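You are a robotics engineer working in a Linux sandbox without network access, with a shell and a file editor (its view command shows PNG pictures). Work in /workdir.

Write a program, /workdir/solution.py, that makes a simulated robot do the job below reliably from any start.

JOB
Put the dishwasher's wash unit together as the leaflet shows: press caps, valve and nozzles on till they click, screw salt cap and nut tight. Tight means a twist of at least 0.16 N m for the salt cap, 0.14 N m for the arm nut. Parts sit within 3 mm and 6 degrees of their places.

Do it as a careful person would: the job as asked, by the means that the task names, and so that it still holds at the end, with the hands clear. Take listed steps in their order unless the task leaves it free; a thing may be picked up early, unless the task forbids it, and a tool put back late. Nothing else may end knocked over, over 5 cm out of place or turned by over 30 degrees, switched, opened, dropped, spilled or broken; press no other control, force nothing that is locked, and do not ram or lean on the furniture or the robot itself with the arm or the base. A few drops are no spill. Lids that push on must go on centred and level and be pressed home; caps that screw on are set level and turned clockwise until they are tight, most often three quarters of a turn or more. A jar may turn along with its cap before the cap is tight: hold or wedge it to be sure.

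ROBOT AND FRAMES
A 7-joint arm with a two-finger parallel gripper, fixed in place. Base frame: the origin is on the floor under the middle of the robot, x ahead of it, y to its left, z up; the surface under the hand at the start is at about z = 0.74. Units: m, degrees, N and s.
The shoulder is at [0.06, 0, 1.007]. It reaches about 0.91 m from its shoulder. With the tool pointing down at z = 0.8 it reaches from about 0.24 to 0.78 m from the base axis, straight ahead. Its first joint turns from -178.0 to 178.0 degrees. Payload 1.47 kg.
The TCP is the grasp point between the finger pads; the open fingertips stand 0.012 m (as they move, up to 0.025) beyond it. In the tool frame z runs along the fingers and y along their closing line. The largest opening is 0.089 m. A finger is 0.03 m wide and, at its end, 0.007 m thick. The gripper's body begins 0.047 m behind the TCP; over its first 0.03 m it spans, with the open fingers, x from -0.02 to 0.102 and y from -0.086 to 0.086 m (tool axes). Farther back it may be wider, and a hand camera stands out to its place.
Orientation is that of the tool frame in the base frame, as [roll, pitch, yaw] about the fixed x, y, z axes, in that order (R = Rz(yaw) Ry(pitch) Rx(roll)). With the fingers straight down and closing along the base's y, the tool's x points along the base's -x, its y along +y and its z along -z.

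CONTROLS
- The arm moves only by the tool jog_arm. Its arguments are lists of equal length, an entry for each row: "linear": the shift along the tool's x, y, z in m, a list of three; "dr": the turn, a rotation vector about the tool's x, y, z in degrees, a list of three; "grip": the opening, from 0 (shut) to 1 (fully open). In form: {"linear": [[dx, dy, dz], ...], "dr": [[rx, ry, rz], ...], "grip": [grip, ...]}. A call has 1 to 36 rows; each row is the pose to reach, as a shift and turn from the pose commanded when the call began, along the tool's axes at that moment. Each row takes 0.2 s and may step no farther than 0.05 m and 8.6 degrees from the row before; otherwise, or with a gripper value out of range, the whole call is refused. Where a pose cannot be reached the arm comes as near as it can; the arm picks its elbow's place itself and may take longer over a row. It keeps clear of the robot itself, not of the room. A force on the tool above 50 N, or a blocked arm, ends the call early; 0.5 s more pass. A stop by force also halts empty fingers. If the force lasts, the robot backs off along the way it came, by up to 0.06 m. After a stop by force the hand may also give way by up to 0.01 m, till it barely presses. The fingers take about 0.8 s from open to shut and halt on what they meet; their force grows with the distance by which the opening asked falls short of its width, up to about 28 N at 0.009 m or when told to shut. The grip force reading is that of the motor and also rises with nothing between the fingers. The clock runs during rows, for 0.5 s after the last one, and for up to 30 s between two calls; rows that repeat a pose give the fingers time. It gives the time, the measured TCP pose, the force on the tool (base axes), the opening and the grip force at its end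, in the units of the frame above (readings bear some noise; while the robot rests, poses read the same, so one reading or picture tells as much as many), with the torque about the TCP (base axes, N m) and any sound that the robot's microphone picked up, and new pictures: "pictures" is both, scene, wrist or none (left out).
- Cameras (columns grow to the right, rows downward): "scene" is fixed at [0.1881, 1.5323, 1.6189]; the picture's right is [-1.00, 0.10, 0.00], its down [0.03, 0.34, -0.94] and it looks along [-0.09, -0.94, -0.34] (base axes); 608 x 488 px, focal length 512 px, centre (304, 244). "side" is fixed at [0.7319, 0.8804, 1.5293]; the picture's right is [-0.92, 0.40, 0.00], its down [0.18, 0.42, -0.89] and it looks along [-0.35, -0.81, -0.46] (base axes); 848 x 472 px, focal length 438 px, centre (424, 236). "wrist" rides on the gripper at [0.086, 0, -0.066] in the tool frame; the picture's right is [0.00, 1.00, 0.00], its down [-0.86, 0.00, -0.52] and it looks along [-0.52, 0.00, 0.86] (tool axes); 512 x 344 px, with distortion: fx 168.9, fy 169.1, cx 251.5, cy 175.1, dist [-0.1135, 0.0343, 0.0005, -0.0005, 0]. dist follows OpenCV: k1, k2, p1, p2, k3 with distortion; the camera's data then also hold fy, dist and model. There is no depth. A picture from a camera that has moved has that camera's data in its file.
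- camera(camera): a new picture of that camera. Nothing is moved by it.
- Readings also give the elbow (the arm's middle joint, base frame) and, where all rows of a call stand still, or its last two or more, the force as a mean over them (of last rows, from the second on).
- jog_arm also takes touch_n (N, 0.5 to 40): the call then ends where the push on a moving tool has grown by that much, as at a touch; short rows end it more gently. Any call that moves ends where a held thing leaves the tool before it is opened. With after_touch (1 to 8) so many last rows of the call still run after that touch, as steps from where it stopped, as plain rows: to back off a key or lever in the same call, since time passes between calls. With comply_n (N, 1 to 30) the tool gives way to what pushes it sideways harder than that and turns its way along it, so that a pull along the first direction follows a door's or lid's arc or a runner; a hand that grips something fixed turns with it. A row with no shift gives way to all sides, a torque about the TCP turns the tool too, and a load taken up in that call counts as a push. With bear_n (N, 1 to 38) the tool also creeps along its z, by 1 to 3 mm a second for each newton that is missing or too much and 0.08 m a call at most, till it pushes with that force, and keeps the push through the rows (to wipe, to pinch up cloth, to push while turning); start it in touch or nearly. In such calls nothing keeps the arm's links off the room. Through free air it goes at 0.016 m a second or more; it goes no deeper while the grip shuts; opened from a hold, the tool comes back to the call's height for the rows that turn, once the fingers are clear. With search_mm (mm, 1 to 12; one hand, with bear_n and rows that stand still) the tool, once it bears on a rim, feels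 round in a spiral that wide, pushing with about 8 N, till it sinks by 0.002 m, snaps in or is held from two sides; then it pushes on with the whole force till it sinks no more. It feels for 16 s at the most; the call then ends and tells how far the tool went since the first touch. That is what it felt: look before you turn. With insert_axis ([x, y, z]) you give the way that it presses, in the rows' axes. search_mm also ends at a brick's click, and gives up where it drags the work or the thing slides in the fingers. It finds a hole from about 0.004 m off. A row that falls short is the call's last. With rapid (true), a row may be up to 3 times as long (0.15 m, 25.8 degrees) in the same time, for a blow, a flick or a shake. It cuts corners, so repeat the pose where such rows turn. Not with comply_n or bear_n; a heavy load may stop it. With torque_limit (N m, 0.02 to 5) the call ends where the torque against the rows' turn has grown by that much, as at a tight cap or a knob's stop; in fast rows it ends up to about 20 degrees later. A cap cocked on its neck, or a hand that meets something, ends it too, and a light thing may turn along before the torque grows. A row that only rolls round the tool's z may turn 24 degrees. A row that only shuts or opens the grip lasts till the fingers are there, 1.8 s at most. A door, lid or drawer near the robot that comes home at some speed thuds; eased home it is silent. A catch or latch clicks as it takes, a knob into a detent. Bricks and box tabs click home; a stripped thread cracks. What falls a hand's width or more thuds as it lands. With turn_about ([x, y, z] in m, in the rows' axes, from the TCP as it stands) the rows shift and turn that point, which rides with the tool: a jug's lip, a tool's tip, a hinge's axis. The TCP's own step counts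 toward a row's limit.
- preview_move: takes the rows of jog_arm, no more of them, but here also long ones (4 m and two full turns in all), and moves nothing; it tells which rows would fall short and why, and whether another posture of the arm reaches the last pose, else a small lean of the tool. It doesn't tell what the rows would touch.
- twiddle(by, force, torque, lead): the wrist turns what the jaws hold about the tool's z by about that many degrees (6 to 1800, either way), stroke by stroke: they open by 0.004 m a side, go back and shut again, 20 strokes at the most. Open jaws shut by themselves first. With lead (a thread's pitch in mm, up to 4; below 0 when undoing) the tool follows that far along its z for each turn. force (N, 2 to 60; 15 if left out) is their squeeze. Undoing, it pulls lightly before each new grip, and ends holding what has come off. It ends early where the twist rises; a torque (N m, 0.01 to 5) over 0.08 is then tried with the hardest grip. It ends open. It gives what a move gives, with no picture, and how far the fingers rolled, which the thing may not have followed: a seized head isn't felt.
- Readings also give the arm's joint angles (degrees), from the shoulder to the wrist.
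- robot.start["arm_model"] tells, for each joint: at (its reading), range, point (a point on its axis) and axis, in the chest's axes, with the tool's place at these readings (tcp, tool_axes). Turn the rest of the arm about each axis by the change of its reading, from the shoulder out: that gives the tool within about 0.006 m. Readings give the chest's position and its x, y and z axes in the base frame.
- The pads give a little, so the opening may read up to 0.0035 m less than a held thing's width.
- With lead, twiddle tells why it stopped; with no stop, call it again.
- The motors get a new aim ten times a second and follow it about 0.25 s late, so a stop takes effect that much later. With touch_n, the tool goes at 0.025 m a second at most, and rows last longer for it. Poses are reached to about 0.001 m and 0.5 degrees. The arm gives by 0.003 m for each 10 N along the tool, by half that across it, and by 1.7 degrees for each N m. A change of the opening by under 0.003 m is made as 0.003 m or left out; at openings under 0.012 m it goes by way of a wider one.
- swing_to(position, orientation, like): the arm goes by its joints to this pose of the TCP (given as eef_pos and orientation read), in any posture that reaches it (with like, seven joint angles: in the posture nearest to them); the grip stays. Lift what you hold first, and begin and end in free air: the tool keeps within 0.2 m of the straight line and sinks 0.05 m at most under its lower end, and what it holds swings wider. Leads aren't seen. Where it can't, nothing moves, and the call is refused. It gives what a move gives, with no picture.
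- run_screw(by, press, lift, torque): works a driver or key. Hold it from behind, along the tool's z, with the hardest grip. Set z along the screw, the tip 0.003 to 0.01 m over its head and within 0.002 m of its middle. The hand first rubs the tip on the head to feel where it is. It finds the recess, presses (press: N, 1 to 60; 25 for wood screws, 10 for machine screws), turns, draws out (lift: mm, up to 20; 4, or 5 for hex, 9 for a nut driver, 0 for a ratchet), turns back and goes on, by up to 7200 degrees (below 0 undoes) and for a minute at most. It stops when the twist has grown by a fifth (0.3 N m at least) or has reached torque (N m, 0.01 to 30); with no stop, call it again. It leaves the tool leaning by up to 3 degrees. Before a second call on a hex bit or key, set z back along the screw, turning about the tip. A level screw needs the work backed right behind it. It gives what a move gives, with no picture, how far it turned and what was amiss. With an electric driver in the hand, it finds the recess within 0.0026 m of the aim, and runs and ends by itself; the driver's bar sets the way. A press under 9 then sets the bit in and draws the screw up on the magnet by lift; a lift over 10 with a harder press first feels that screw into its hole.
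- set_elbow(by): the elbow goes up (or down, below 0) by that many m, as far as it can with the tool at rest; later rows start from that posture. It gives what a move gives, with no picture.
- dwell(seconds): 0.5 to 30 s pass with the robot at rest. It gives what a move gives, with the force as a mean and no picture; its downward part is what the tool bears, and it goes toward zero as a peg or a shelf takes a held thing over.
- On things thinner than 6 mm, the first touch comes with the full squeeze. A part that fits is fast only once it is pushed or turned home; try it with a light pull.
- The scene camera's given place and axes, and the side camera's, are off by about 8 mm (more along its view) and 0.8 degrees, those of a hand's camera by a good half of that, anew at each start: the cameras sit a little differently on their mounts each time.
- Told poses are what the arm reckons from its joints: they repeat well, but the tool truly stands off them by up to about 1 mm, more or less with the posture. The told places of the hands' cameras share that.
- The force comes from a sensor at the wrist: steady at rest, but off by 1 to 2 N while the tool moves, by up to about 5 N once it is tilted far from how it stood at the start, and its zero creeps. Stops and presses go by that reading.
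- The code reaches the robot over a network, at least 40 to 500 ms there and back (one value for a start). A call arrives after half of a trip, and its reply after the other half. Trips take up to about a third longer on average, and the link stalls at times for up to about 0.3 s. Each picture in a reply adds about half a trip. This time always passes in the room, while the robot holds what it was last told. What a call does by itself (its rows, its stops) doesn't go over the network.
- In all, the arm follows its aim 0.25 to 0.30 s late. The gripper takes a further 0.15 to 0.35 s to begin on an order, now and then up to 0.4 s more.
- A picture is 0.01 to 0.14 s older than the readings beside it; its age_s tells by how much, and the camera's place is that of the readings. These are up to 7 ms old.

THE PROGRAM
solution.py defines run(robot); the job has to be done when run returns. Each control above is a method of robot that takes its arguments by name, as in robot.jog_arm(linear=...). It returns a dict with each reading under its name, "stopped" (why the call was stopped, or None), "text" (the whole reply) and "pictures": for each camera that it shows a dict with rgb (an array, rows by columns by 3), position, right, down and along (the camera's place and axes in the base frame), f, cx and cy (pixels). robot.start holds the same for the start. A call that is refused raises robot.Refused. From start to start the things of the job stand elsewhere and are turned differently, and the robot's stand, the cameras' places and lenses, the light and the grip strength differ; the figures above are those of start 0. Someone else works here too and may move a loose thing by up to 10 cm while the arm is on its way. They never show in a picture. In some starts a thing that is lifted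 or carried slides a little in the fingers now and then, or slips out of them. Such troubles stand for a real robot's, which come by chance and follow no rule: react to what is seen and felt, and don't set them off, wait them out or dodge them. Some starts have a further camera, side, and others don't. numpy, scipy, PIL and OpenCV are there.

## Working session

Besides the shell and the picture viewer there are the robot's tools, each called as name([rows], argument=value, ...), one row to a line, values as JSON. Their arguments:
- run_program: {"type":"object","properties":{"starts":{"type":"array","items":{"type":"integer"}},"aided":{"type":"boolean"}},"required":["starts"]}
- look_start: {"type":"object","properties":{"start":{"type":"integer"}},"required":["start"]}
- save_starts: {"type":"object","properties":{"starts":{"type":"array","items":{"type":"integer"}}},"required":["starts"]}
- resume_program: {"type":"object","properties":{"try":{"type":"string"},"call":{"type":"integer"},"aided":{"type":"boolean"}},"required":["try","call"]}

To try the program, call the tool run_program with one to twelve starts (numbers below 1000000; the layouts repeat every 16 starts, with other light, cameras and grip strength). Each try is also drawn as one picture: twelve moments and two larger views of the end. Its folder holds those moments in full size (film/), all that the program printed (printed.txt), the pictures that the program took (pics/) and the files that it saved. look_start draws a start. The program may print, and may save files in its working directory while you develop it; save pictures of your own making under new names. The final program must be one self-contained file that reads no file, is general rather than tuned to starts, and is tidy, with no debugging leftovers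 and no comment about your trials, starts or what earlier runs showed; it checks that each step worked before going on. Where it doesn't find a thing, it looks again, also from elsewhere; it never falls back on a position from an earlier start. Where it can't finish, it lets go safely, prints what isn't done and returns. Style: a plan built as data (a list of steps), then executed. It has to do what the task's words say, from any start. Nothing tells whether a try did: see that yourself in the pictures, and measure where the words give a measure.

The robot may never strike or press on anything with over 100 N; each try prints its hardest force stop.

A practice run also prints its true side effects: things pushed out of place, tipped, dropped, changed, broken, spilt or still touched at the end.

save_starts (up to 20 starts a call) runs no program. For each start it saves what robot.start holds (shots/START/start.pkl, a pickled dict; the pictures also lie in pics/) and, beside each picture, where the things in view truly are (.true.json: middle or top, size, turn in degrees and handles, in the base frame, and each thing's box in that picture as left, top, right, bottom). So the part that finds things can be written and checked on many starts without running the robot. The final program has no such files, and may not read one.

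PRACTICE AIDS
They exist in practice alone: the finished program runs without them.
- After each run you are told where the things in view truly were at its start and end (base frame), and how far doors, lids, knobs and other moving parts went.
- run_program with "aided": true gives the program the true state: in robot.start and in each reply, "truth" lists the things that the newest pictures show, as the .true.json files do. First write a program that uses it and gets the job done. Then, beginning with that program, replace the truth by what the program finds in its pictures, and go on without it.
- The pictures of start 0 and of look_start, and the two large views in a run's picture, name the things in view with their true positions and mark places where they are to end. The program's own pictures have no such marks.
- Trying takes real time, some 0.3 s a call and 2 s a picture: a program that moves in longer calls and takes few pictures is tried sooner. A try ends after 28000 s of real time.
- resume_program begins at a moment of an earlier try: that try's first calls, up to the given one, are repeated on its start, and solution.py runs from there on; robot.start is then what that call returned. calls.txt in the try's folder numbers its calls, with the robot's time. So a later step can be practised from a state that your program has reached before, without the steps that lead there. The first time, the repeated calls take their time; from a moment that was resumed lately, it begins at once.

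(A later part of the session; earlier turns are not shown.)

```bash
cd /workdir && grep -E "TRIAL|  Y |TROUBLE|heard" runs/010_start4/log.txt | grep -v "Y lift.*[0-9] $" | cut -c1-130 | head -90
```

```text
   TRIAL 0 -109 off [0. 0.]
   Y above e [ 0.34 -0.69] d -2.5 F [0. 0.] 0.0 yaw 0.81 lean 0.3 m 0.65 seen -0.51 pitch -1.0
   Y step e [-0.08  8.16] d -0.8 F [0.01 0.23] 0.0 yaw -3.74 lean 0.2 m 0.67 seen -0.52 pitch -2.8
   Y step e [0.19 8.14] d 0.6 F [-0.07  0.19] 0.0 yaw -3.76 lean 0.1 m 0.73 seen -0.27 pitch -2.9
   Y step e [0.24 7.83] d 1.7 F [0.03 0.27] 0.1 yaw -3.69 lean 0.5 m 0.69 seen -0.18 pitch -2.9
   Y step e [0.2  7.69] d 2.4 F [0.23 0.27] 0.9 yaw -3.7 lean 0.7 m 0.65 seen -0.29 pitch -2.8
   Y step e [0.08 8.8 ] d 2.8 F [-0.15  0.29] 2.0 yaw -4.24 lean 0.5 m 0.65 seen -0.06 pitch -3.0
   Y push5 e [-0.18  9.53] d 3.4 F [0.51 0.31] 3.2 
   Y push8 e [-0.28 10.12] d 4.2 F [0.62 0.61] 5.6 yaw -4.85 lean 0.4 m 0.54 seen -0.39 pitch -2.9
   Y push12 e [-0.01 11.4 ] d 5.4 F [0.57 0.43] 11.3 yaw -5.3 lean 1.1 m 0.59 seen -0.22 pitch -3.1
   Y eased e [-0.27 11.37] d 3.8 F [-0.2   0.47] 3.0 
   Y lift e [-0.17  7.84] d -8.1 F [-0.19  0.43] 0.1 yaw -3.41 lean 0.2 m 0.57 seen -0.54 pitch -2.2
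   TRIAL 1 109 off [-0.16 -1.19]
   Y above e [-0.18 -0.88] d -3.1 F [0. 0.] 0.0 yaw -3.36 lean 0.7 m 0.9 seen -0.59 pitch -3.2
   Y step e [-0.17  4.14] d 0.1 F [-0.05  0.08] 0.3 yaw -6.2 lean 0.8 m 0.81 seen -0.84 pitch -2.6
   Y step e [-0.15  4.67] d 1.0 F [-0.06  0.01] 0.2 yaw -6.4 lean 0.5 m 0.8 seen -0.58 pitch -2.5
   Y step e [-0.38  4.36] d 1.8 F [-0.08  0.06] 0.2 yaw -6.37 lean 0.4 m 0.79 seen -0.61 pitch -2.6
   Y step e [-0.42  4.59] d 2.6 F [-0.28  0.17] 0.8 yaw -6.41 lean 0.4 m 0.75 seen -0.6 pitch -2.6
   Y step e [-0.67  4.91] d 3.4 F [0.4  0.17] 2.3 yaw -6.55 lean 0.8 m 0.77 seen -0.85 pitch -2.6
   Y push5 e [-0.63  4.95] d 4.0 F [-0.29  0.13] 4.0 
   Y push8 e [-0.7   4.82] d 4.6 F [ 1.18 -0.04] 7.5 yaw -6.53 lean 0.6 m 0.69 seen -0.63 pitch -2.5
   Y push12 e [-0.32  4.97] d 5.5 F [-1.16 -0.31] 10.9 yaw -6.52 lean 0.4 m 0.64 seen -0.48 pitch -2.3
   Y eased e [-0.73  4.62] d 3.4 F [-0.29 -0.18] 2.1 
   Y lift e [-0.33  4.51] d -8.6 F [-0.25  0.09] 0.0 yaw -6.37 lean 0.6 m 0.69 seen -0.81 pitch -2.2
   TRIAL 2 -77 off [0. 0.]
   Y above e [-0.24 -1.39] d -3.6 F [0. 0.] 0.0 yaw -5.91 lean 1.0 m 0.63 seen -0.33 pitch -2.1
   Y step e [ 0.24 -0.79] d -0.5 F [-0.14  0.21] 0.0 yaw -6.18 lean 0.7 m 0.55 seen -0.47 pitch -2.3
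   Y step e [ 0.07 -0.54] d 0.4 F [-0.12  0.13] -0.0 yaw -6.17 lean 0.8 m 0.56 seen -0.58 pitch -2.1
   Y step e [-0.14 -0.27] d 1.5 F [-0.24  0.27] 0.1 yaw -6.35 lean 0.3 m 0.58 seen -0.83 pitch -2.1
   Y step e [ 0.35 -0.05] d 2.4 F [-0.66  0.33] 0.1 yaw -5.98 lean 0.7 m 0.55 seen -0.36 pitch -2.2
   Y step e [0.62 0.49] d 3.2 F [-0.77  0.3 ] 1.7 yaw -6.24 lean 0.5 m 0.54 seen 0.11 pitch -2.1
   Y push5 e [0.7  0.36] d 4.1 F [-1.91  0.41] 3.3 
   Y push8 e [-0.92  0.04] d 7.9 F [1.58 0.41] 0.7 yaw -6.26 lean 0.4 m 0.57 seen -0.48 pitch -2.2
   Y stir1.5 e [-0.81  0.19] d 9.1 F [2.56 0.02] 2.8 yaw -5.78 lean 0.8 m 0.56 seen -0.46 pitch -2.1
   Y stir2.5 e [-0.8   0.34] d 9.1 F [2.9  0.56] 2.7 yaw -5.81 lean 0.7 m 0.56 seen -0.45 pitch -2.2
   Y push8 e [-0.77 -0.01] d 9.6 F [1.88 0.82] 6.1 
   Y push12 e [-0.3   0.79] d 10.3 F [ 1.98 -0.25] 10.7 yaw -6.23 lean 0.6 m 0.59 seen -0.42 pitch -2.8
   Y eased e [-0.47  0.69] d 9.3 F [0.26 0.46] 2.1 
   Y lift e [-0.33 -0.75] d -3.4 F [-0.25  0.37] 0.0 yaw -5.1 lean 0.8 m 0.58 seen -0.56 pitch -2.7
   TRIAL 3 45 off [ 1.03 -0.61]
   Y above e [ 0.01 -0.92] d -2.8 F [0. 0.] 0.0 yaw -5.64 lean 0.4 m 0.82 seen -0.94 pitch -3.6
   Y step e [ 0.39 -1.11] d -0.5 F [-0.09  0.32] -0.1 yaw -5.6 lean 0.5 m 0.77 seen -0.89 pitch -3.4
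   Y step e [ 0.39 -0.78] d 0.4 F [-0.04  0.26] -0.1 yaw -5.66 lean 0.4 m 0.75 seen -0.88 pitch -3.1
   Y step e [ 0.58 -0.67] d 1.3 F [-0.03  0.27] 0.2 yaw -5.9 lean 1.2 m 0.7 seen -0.6 pitch -2.9
   Y step e [-0.08 -0.41] d 2.7 F [-0.42  0.42] 1.2 yaw -6.39 lean 1.9 m 0.64 seen -0.79 pitch -2.8
   Y step e [ 0.19 -0.24] d 2.8 F [-2.3   0.71] 1.8 yaw -6.82 lean 2.1 m 0.64 seen -0.75 pitch -2.8
   Y push5 e [-0.07 -0.16] d 5.4 F [-3.56  0.07] 1.1 
   Y push8 e [-0.53  0.11] d 8.0 F [-4.79  0.29] 2.2 yaw -7.17 lean 1.9 m 0.62 seen -1.0 pitch -2.8
   Y stir1.5 e [-0.5   0.69] d 8.3 F [-2.33 -0.04] 4.1 yaw -7.34 lean 1.2 m 0.66 seen -0.49 pitch -2.5
   Y stir2.5 e [-0.61  0.44] d 8.4 F [-2.02 -0.07] 4.0 yaw -7.3 lean 1.2 m 0.64 seen -0.6 pitch -2.0
   Y push8 e [-0.42  0.83] d 8.8 F [-2.49 -0.11] 7.0 
   Y push12 e [-0.74  0.75] d 9.0 F [-0.72  0.78] 12.6 yaw -7.5 lean 0.9 m 0.7 seen -0.75 pitch -2.2
   Y eased e [-0.69  0.83] d 8.0 F [-0.56  0.45] 0.9 
   Y lift e [-1.14  0.68] d -4.1 F [0.19 0.37] -0.3 yaw -7.36 lean 0.2 m 0.73 seen -0.74 pitch -2.7
   TRIAL 4 109 off [0. 0.]
   Y above e [ 0.03 -0.51] d -3.1 F [0. 0.] 0.0 yaw -7.2 lean 0.6 m 0.91 seen -0.6 pitch -2.5
   Y step e [ 0.01 -0.08] d -0.1 F [ 0.47 -0.1 ] 0.2 yaw -7.36 lean 1.1 m 0.71 seen -0.83 pitch -2.3
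   Y step e [ 0.38 -0.18] d 0.5 F [ 0.54 -0.14] 0.1 yaw -7.22 lean 0.8 m 0.78 seen -0.38 pitch -2.2
   Y step e [ 0.49 -0.02] d 1.6 F [ 0.97 -0.04] 0.6 yaw -7.27 lean 0.7 m 0.67 seen -0.54 pitch -2.3
   Y step e [ 0.28 -0.14] d 2.7 F [ 1.58 -0.16] 1.9 yaw -7.14 lean 0.7 m 0.67 seen -0.58 pitch -2.1
   Y push5 e [0.17 0.15] d 3.8 F [ 1.11 -0.09] 2.8 
   Y push8 e [-0.19  0.28] d 5.2 F [ 0.32 -0.  ] 4.9 yaw -7.32 lean 0.7 m 0.58 seen -0.92 pitch -2.2
   Y push12 e [0.4  0.28] d 7.2 F [-0.35  0.01] 10.3 yaw -7.49 lean 0.4 m 0.64 seen -0.58 pitch -2.3
   Y eased e [0.45 0.13] d 4.5 F [ 0.15 -0.15] 2.2 
   Y lift e [ -0.07 -12.92] d -7.1 F [ 0.31 -0.11] -0.2 yaw -0.63 lean 0.9 m 0.67 seen -0.74 pitch -2.5
   TRIAL 5 -109 off [-1.1   0.48]
   Y above e [-1.08  0.86] d -3.3 F [0. 0.] 0.0 yaw -0.7 lean 0.0 m 0.69 seen -0.68 pitch -2.8
   Y step e [-0.71 -7.56] d -1.3 F [-0.11 -0.19] 0.0 yaw 3.88 lean 0.5 m 0.7 seen -0.42 pitch -3.0
   Y step e [-0.73 -7.61] d 0.3 F [-0.12 -0.14] 0.1 yaw 3.92 lean 0.1 m 0.72 seen -0.41 pitch -2.7
   Y step e [-0.9  -7.53] d 1.2 F [-0.24 -0.1 ] 0.2 yaw 3.85 lean 0.2 m 0.67 seen -0.62 pitch -2.5
   Y step e [-1.01 -7.41] d 2.0 F [ 0.02 -0.13] 0.6 yaw 3.8 lean 0.5 m 0.69 seen -0.69 pitch -2.5
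   Y step e [-0.73 -7.18] d 2.8 F [-0.24 -0.13] 1.8 yaw 3.74 lean 0.5 m 0.64 seen -0.48 pitch -2.7
   Y push5 e [-1.26 -7.48] d 3.5 F [ 0.76 -0.06] 3.1 
   Y push8 e [-0.91 -6.88] d 4.3 F [ 0.56 -0.15] 6.0 yaw 3.55 lean 0.6 m 0.69 seen -0.59 pitch -2.6
   Y push12 e [-0.57 -6.72] d 5.1 F [ 1.1  -0.26] 10.7 yaw 3.49 lean 0.5 m 0.69 seen -0.47 pitch -2.4
   Y eased e [-0.26 -7.72] d 3.6 F [-0.64  0.01] 3.1 
   Y lift e [ 0.01 -7.22] d -8.5 F [-0.19 -0.06] 0.0 yaw 3.61 lean 0.1 m 0.62 seen -0.52 pitch -1.9
   TRIAL 6 77 off [0. 0.]
   Y above e [-0.95  0.85] d -2.8 F [0. 0.] 0.0 yaw 3.34 lean 0.7 m 0.69 seen -1.05 pitch -2.9
   Y step e [0.02 1.35] d -0.9 F [-0.26 -0.25] -0.1 yaw 3.36 lean 0.3 m 0.69 seen -0.68 pitch -3.0
   Y step e [-0.17  0.51] d 0.8 F [-0.22 -0.17] -0.0 yaw 3.84 lean 0.3 m 0.66 seen -0.78 pitch -2.7
   Y step e [-0.15 -0.39] d 1.8 F [-0.27 -0.04] 0.0 yaw 4.63 lean 0.2 m 0.59 seen -0.82 pitch -2.6
   Y step e [-0.04 -0.35] d 2.8 F [-0.26 -0.07] -0.0 yaw 4.63 lean 0.4 m 0.59 seen -0.55 pitch -2.8
   Y step e [0.05 0.12] d 3.9 F [-0.18 -0.12] -0.0 yaw 4.35 lean 0.8 m 0.63 seen -0.53 pitch -2.7
   Y step e [-0.08  0.09] d 4.9 F [-0.04 -0.24] -0.2 yaw 4.6 lean 0.3 m 0.81 seen -0.74 pitch -2.7
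   Y step e [-0.42 -0.4 ] d 6.8 F [-0.11 -0.2 ] 0.1 yaw 4.65 lean 0.4 m 0.66 seen -0.81 pitch -3.0
   Y step e [-0.25 -0.65] d 7.7 F [-0.16 -0.13] 0.1 yaw 4.84 lean 0.2 m 0.69 seen -0.6 pitch -2.6
   Y step e [-0.33 -0.53] d 8.7 F [-0.29 -0.09] 0.3 yaw 4.79 lean 0.8 m 0.63 seen -0.87 pitch -2.4
   Y push5 e [ 0.18 -1.14] d 9.6 F [-0.83 -0.  ] 3.0 
   Y push8 e [ 0.11 -0.37] d 10.3 F [ 1.02 -0.45] 7.3 yaw 4.6 lean 1.0 m 0.51 seen -0.66 pitch -2.5
```

```bash
cd /workdir && awk '/===== lay the bearing/{p=1} p' runs/010_start12/log.txt | grep -v "  #" | head -40 | cut -c1-150
```

```text
(no output)
```

```bash
cd /workdir; ls; wc -l src/* dev/*.py; cat build.sh
```

```text
build.sh
dev
old
pics
runs
shots
show_true.py
solution.py
src
start0
   107 src/00_head.py
   246 src/10_shapes.py
   354 src/20_vision.py
   200 src/30_arm.py
   157 src/40_bench.py
   229 src/50_looking.py
   185 src/60_handling.py
   353 src/70_fitting.py
    32 dev/ba0.py
    44 dev/ba1.py
    61 dev/collect.py
    33 dev/data.py
    33 dev/exp.py
    58 dev/exp2.py
    81 dev/fitbase.py
    13 dev/heights.py
    33 dev/hov.py
    30 dev/lib0.py
    13 dev/low.py
    18 dev/mkbench.py
    60 dev/mock.py
    38 dev/nadirs.py
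    31 dev/noz.py
    21 dev/o1.py
    26 dev/o2.py
    23 dev/probes.py
    33 dev/rec.py
  1834 dev/sol.py
    21 dev/t1.py
    13 dev/t10.py
    27 dev/t11.py
    10 dev/t12.py
    16 dev/t13.py
     9 dev/t14.py
    17 dev/t15.py
    30 dev/t16.py
    27 dev/t2.py
    20 dev/t20.py
    33 dev/t21.py
    22 dev/t3.py
    22 dev/t4.py
    12 dev/t5.py
    22 dev/t6.py
     4 dev/t7.py
    17 dev/t8.py
     5 dev/t9.py
    19 dev/view.py
    13 dev/vis0.py
    84 dev/x1.py
  4789 total
#!/bin/bash
# build.sh dev  -> solution.py with recorder;  build.sh -> final (lines marked #dev stripped)
cd /workdir
(cat src/*.py; echo; echo "def log(*a): pass"; echo "def dev_survey(s): pass") > dev/sol.py
if [ "$1" = dev ]; then cat src/*.py dev/rec.py dev/exp.py > solution.py; else cat src/*.py | grep -v '#dev$' > solution.py; fi
```

```bash
cd /workdir; cat src/00_head* src/10_shapes*
```

```text
"""Puts the dishwasher's wash unit together as its leaflet shows.

All things are found in the hand camera's pictures by fitting their known outlines. The camera's mount is
calibrated on the unit's base first. Then PLAN is worked through: each part is looked at, taken, checked in the
fingers, set on its seat by feel, pressed or screwed home, and checked in its place.

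Lengths are metres and angles degrees, except in the tables of shapes and seats, which are in millimetres.
"""
import re
from dataclasses import dataclass, field, replace
from functools import cached_property

import cv2
import numpy as np
from scipy import ndimage
from scipy.spatial.transform import Rotation

MM = 0.001
UP = np.array([0.0, 0.0, 1.0])
TABLE_Z = 0.74
SHOULDER = np.array([0.06, 0.0, 1.007])
CAMERA = np.array([0.086, 0.0, -0.066])
FULL_OPENING = 0.0888


# ---------------------------------------------------------------------------------------------------- geometry

def unit(v):
    return v / (np.linalg.norm(v, axis=-1, keepdims=True) + 1e-12)


def turn(axis, degrees):
    return Rotation.from_rotvec(np.asarray(axis, float) * degrees, degrees=True).as_matrix()


def wrap(degrees, period=360.0):
    return (degrees + period / 2) % period - period / 2


def heading(v):
    return np.degrees(np.arctan2(v[1], v[0]))


def level(degrees):
    """The level unit vector with this heading."""
    return turn(UP, degrees)[:, 0]


def azimuth(point):
    return heading(point - SHOULDER)


def at_height(point, z):
    return np.array([point[0], point[1], z])


def apart(a, b):
    """The level distance of two points."""
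    return float(np.hypot(a[0] - b[0], a[1] - b[1]))


@dataclass(frozen=True, eq=False)
class Pose:
    p: np.ndarray
    R: np.ndarray = field(default_factory=lambda: np.eye(3))

    def __call__(self, points):
        return np.asarray(points) @ self.R.T + self.p

    def __matmul__(self, other):
        return Pose(self(other.p), self.R @ other.R)

    def local(self, points):
        return (np.asarray(points) - self.p) @ self.R

    def inverse(self):
        return Pose(-self.p @ self.R, self.R.T)

    def moved(self, shift):
        return Pose(self.p + shift, self.R)

    def nudged(self, twist):
        """Shifted by twist[:3] and turned about its own origin by twist[3:] (radians), in the outer frame."""
        return Pose(self.p + twist[:3], Rotation.from_rotvec(twist[3:]).as_matrix() @ self.R)

    def turned(self, axis, degrees, about):
        R = turn(axis, degrees)
        return Pose(about + R @ (self.p - about), R @ self.R)

    @property
    def yaw(self):
        return heading(self.R[:, 0])

    @property
    def lean(self):
        """The angle between its z axis and the vertical."""
        return float(np.degrees(np.arccos(np.clip(self.R[2, 2], -1, 1))))


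def standing(point, yaw=0.0):
    return Pose(np.asarray(point, float), turn(UP, yaw))


def fingertip(opening):
    """How far the fingertips stand beyond the TCP; the fingers swing on links."""
    return np.sqrt(0.0547 ** 2 - (0.035 - (FULL_OPENING - opening) / 2) ** 2) - 0.030


# ------------------------------------------------------------------------------------------------------ shapes

def circle(r, z, x=0, y=0, outside=0):
    """An edge on an upward face; outside is +1 where it is brighter outside, -1 where darker, 0 where unknown."""
    a = np.linspace(0, 2 * np.pi, int(np.clip(2.5 * r, 16, 48)), endpoint=False)
    points = np.c_[x + r * np.cos(a), y + r * np.sin(a), z + 0 * a]
    return points * MM, np.c_[np.sin(a), -np.cos(a), 0 * a], np.full(len(a), outside)


def polygon(corners, z, outside=0, spacing=5, trim=2):
    """Straight edges on an upward face, the corners given clockwise."""
    points, tangents = [], []
    for a, b in zip(corners, corners[1:] + corners[:1]):
        a, b = np.array([*a, z], float), np.array([*b, z], float)
        length = np.linalg.norm(b - a)
        along = np.linspace(trim, length - trim, max(2, int(length / spacing)))
        points.append(a + along[:, None] * unit(b - a))
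        tangents.append(np.tile(unit(b - a), (len(along), 1)))
    points = np.vstack(points)
    return points * MM, np.vstack(tangents), np.full(len(points), outside)


def rectangle(length, width, z, x=0, y=0, **style):
    a, b = length / 2, width / 2
    return polygon([(x - a, y + b), (x + a, y + b), (x + a, y - b), (x - a, y - b)], z, **style)


def drum(r, z0, z1, x=0, y=0):
    return np.array([r, z0, z1, x, y]) * MM


def block(length, width, z0, z1, x=0, y=0):
    """A box as its middle and its half sizes."""
    return np.array([[x, y, (z0 + z1) / 2], [length / 2, width / 2, (z1 - z0) / 2]]) * MM


@dataclass(frozen=True, eq=False)
class Shape:
    """A thing in its own frame, z up from its foot.

    Drums and blocks are its solids. The edges on its upward faces, the rims and sides of the outlined drums and
    the sides of the rods show in pictures, and from close by the details too; so does its colour, at the points
    of face but not at those of ground."""
    drums: tuple = ()
    blocks: tuple = ()
    edges: tuple = ()
    details: tuple = ()
    outlined: tuple = ()
    rods: tuple = ()
    colour: str = "grey"
    face: np.ndarray = None
    ground: np.ndarray = None
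    period: float = 0

    def outline(self, eye):
        """The points, tangents and brightness signs of the edges that show from the eye."""
        edges = self.edges + (self.details if np.linalg.norm(eye) < 0.18 else ())
        found = [[column[eye[2] > edge[0][:, 2]] for column in edge] for edge in edges]
        for r, z0, z1, x, y in self.outlined:
            for z, outward in ((z1, 1), (z0, -1)):
                points, tangents, signs = circle(r / MM, z / MM, x / MM, y / MM)
                in_front = ((eye - points) * (points - [x, y, z])).sum(1) > 0
                shown = in_front | (outward * (eye[2] - z) > 0)
                found.append((points[shown], tangents[shown], signs[shown]))
        for r, z0, z1, x, y in self.outlined + self.rods:
            distance = apart(eye, (x, y))
            if distance > 1.5 * r:
                heights = np.linspace(z0, z1, int((z1 - z0) / 0.003) + 2)[1:-1, None]
                for side in (1, -1):
                    rim = r * level(heading(eye - [x, y, 0]) + side * np.degrees(np.arccos(r / distance)))
                    found.append((rim + [x, y, 0] + heights * UP, np.tile(UP, (len(heights), 1)),
                                  np.zeros(len(heights))))
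        return [np.concatenate(column) for column in zip(*found)]

    def hides(self, eye, points, margin):
        """Which points lie behind its solids, these grown by the margin, as seen from the eye."""
        rays = points - eye + 1e-9
        spans = []
        for r, z0, z1, x, y in self.drums:
            a, b = (rays[:, :2] ** 2).sum(1), rays[:, :2] @ (eye[:2] - [x, y])
            square = b * b - a * (apart(eye, (x, y)) ** 2 - (r + margin) ** 2)
            root = np.sqrt(np.maximum(square, 0))
            ends = (np.array([[z0 - margin], [z1 + margin]]) - eye[2]) / rays[:, 2]
            spans.append((np.maximum((-b - root) / a, ends.min(0)), np.minimum((-b + root) / a, ends.max(0))))
        for middle, half in self.blocks:
            ends = (np.array([middle - half - margin, middle + half + margin])[:, None] - eye) / rays
            spans.append((ends.min(0).max(1), ends.max(0).min(1)))
        hidden = np.zeros(len(points), bool)
        for enter, leave in spans:
            hidden |= (enter < leave) & (enter < 1) & (leave > 0)
        return hidden

    def distance(self, points):
        """How far the points are from its solids; below 0 inside."""
        nearest = np.full(points.shape[:-1], np.inf)
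        outside = [np.stack([np.hypot(points[..., 0] - x, points[..., 1] - y) - r,
                             abs(points[..., 2] - (z0 + z1) / 2) - (z1 - z0) / 2], -1)
                   for r, z0, z1, x, y in self.drums]
        outside += [abs(points - middle) - half for middle, half in self.blocks]
        for d in outside:
            nearest = np.minimum(nearest, np.linalg.norm(np.maximum(d, 0), axis=-1) + np.minimum(d.max(-1), 0))
        return nearest

    @cached_property
    def skin(self):
        """Points spread over the tops and sides of its solids."""
        points = []
        for r, z0, z1, x, y in self.drums:
            points += [circle(k * r / MM, z / MM, x / MM, y / MM)[0][::int(1 / k)]
                       for z in np.linspace(z0, z1, int((z1 - z0) / 0.01) + 2) for k in (1, 0.4)]
        for middle, half in self.blocks:
            spacing = 0.006 if np.median(half) < 0.1 else 0.012
            axes = [np.linspace(-h, h, int(2 * h / spacing) + 2) for h in half]
            grid = np.stack(np.meshgrid(*axes), -1).reshape(-1, 3)
            points.append(middle + grid[(abs(grid[:, :2]) == half[:2]).any(1) | (grid[:, 2] == half[2])])
        return np.vstack(points)


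def round_shape(colour, r, height, hole=0, chamfer=0, under=(), rings=()):
    """A drum with a hole or spot in its top, perhaps chamfered, perhaps standing on a wider one."""
    walls = (drum(r, under[0][2] / MM if under else 0, height - chamfer), *under)
    crown = (drum(r - chamfer, height - chamfer, height),) if chamfer else ()
    mouth = (circle(hole, height, outside=1),) if hole else ()
    edges = rings + (mouth if hole > 2 else ())
    details = (mouth if hole <= 2 else ()) + ((circle(r - chamfer, height),) if chamfer else ())
    face = np.vstack([circle(hole + k * (r - hole), height)[0] for k in (0.3, 0.5, 0.7)])
    ground = circle(walls[-1][0] / MM + 5, 0)[0]
    return Shape(drums=crown + walls, outlined=walls, edges=edges, details=details, colour=colour, face=face,
                 ground=ground)


def patch(xs, ys, z):
    return np.array([(x, y, z) for x in xs for y in ys]) * MM


DECK, BASE_SIZE = 40, (280, 190)
DRAIN, SOCKET, FLOAT_POST, SALT_NECK = (-94, 52), (-32, 60), (30, 60), (96, 52)
FILTER_WELL, RECESS, SPINDLE = (-88, -50), (72, -52), (0, 0)
WELLS = ((DRAIN, 20.5, 23.5, 10.2), (SOCKET, 8.3, 11.5, 8.1), (SALT_NECK, 16.9, 20.5, 13.2),
         (FILTER_WELL, 27.3, 30.5, 12.2))
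SPIGOTS = (-109, -77, -45, 45, 77, 109)

BASE = Shape(
    blocks=(block(*BASE_SIZE, 0, DECK), block(16, 20, 12, 28, -94, 105), block(16, 20, 12, 28, 94, 105)),
    drums=(drum(5, DECK, DECK + 80), drum(4, DECK, DECK + 34, *FLOAT_POST), drum(3, DECK, DECK + 19, *DRAIN),
           *(drum(outer, DECK, DECK + rim, *at) for at, _, outer, rim in WELLS)),
    edges=(*(circle(inner, DECK + rim, *at, outside=1) for at, inner, _, rim in WELLS),
           rectangle(88, 36, DECK + 0.2, *RECESS, outside=1),
           rectangle(266.5, 176.5, DECK + 0.4, outside=-1, trim=10)),
    rods=(drum(5, DECK + 10, DECK + 58),),
    face=patch(range(-120, 130, 10), (-12, 12, 22), DECK), period=360)
LEAFLET = Shape(blocks=(block(420, 297, -3, 0, 0, 148.5),), edges=(rectangle(420, 297, 0, 0, 148.5, spacing=10),),
                colour="paper", face=patch(range(-200, 210, 10), (4, 8), 0), period=360)
TRAY_FLOOR, TRAY_SIZE = 4, (308, 248)
TRAY = Shape(blocks=(*(block(308, 5, 0, 12, 0, y) for y in (-121.5, 121.5)),
                     *(block(5, 248, 0, 12, x, 0) for x in (-151.5, 151.5))),
             edges=(rectangle(308, 248, 12, spacing=8, trim=12),),
             colour="teal", face=patch(range(-140, 141, 20), (-110, -100, 100, 110), 12), period=180)
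SIEVE = Shape(blocks=(block(100, 48, 0, 2), block(30, 11, 2, 22)), edges=(rectangle(100, 48, 2, spacing=3),),
              colour="paper", face=patch((-45, -37, -29, 29, 37, 45), range(-18, 19, 6), 2),
              ground=rectangle(112, 60, 0)[0], period=180)
SPRAY_ARM = Shape(
    blocks=(block(240, 22, 0, 14), block(140, 28, 0, 14)),
    drums=(drum(18, 0, 14), *(drum(4, 14, 22, x) for x in SPIGOTS)),
    edges=(circle(5.4, 14, outside=1), *(circle(3.8, 22, x, outside=-1) for x in SPIGOTS),
           polygon([(-120, 10.5), (0, 15.5), (120, 10.5), (120, -10.5), (0, -15.5), (-120, -10.5)], 14, trim=6)),
    rods=tuple(drum(4, 14, 22, x) for x in SPIGOTS),
    face=patch((-95, -90, -63, -58, -30, -20, 20, 30, 58, 63, 90, 95), (-6, 0, 6), 14),
    ground=rectangle(252, 48, 0, spacing=10)[0], period=180)


@dataclass(frozen=True, eq=False)
class Kind:
    """A kind of part: its shape, its top, how far below the top the fingers reach, and its width across y and x."""
    shape: Shape
    top: float
    hold: float
    widths: tuple


KINDS = {
    "salt strainer": Kind(round_shape("green", 16, 26, rings=(circle(13.3, 26, outside=1),)), 26, 10, (32,)),
    "float": Kind(round_shape("white", 13, 20, hole=4.1), 20, 15, (26,)),
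    "drain rotor": Kind(round_shape("yellow", 7, 25, hole=2.9, under=(drum(18, 0, 2),)), 25, 11, (14,)),
    "salt cap": Kind(round_shape("black", 26, 31, chamfer=1.9), 31, 13, (51,)),
    "float cap": Kind(round_shape("green", 8, 15, chamfer=1.9), 15, 11, (16,)),
    "drain cover": Kind(round_shape("white", 28, 30.5), 31, 20, (56,)),
    "fine filter": Kind(round_shape("grey", 26.6, 32, hole=23.2), 32, 16, (53,)),
    "check valve": Kind(round_shape("red", 8, 26, hole=3.3, chamfer=1.9), 26, 14, (16,)),
    "sump sieve": Kind(SIEVE, 22, 15, (11, 30)),
    "coarse filter": Kind(round_shape("blue", 7, 46, under=(drum(22.3, 0, 30),), rings=(circle(19.6, 30, outside=1),)),
                          46, 12, (14,)),
    "feed tower": Kind(round_shape("black", 15, 42, hole=5.9), 42, 16, (30,)),
    "bearing ring": Kind(round_shape("red", 13, 10, hole=5.9), 10, 8, (26,)),
    "spray arm": Kind(SPRAY_ARM, 14, 11, (36,)),
    "arm nut": Kind(round_shape("grey", 14, 18, chamfer=1.9), 18, 13, (28,)),
    "blue nozzle": Kind(round_shape("blue", 8, 18, hole=1.4, chamfer=1.9), 18, 13, (16,)),
    "orange nozzle": Kind(round_shape("orange", 8, 18, hole=1.4, chamfer=1.9), 18, 13, (16,)),
}


# -------------------------------------------------------------------------------------------------------- the plan

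@dataclass(frozen=True, eq=False)
class Step:
    """What is done, with which part, and the part's place on the base or on the part named by on.

    The heights are those of its foot over the deck: it passes over what it is to cover, meets its guide at entry,
    comes to rest there under a light push, and ends at home. A screw has a pitch and is tight at the torque."""
    action: str
    part: str = ""
    at: tuple = None
    on: str = ""
    over: float = 0
    entry: float = 0
    rest: float = 0
    home: float = 0
    pitch: float = 0
    torque: float = 0

    def __str__(self):
        return f"{self.action} the {self.part or 'wash unit'}"


PLAN = [
    Step("survey"),
    Step("lay", "salt strainer", SALT_NECK, entry=13.2),
    Step("lay", "float", FLOAT_POST, entry=33.7),
    Step("lay", "drain rotor", DRAIN, entry=19),
    Step("screw", "salt cap", SALT_NECK, over=26, entry=14, rest=6.9, home=1, pitch=4, torque=0.16),
    Step("press", "float cap", FLOAT_POST, entry=33.7, rest=27.2, home=25.9),
    Step("press", "drain cover", DRAIN, over=25, entry=11, rest=1.3),
    Step("lay", "fine filter", FILTER_WELL, entry=12.2),
    Step("press", "check valve", SOCKET, entry=8.4, rest=8.4),
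    Step("lay", "sump sieve", RECESS, entry=5.2),
    Step("lay", "coarse filter", FILTER_WELL, entry=32, rest=2.6, home=2.6),
    Step("lay", "feed tower", SPINDLE, entry=80),
    Step("lay", "bearing ring", SPINDLE, entry=80, rest=42, home=42),
    Step("lay", "spray arm", SPINDLE, entry=80, rest=52, home=52),
    Step("screw", "arm nut", SPINDLE, entry=80, rest=76.5, home=69.1, pitch=1.25, torque=0.14),
    *(Step("press", f"{colour} nozzle", (side * x, 0), on="spray arm", entry=74.2, rest=74.2, home=66)
      for colour, x in (("blue", 45), ("blue", 77), ("orange", 109)) for side in (-1, 1)),
    Step("align", "spray arm"),
    Step("inspect"),
]
```

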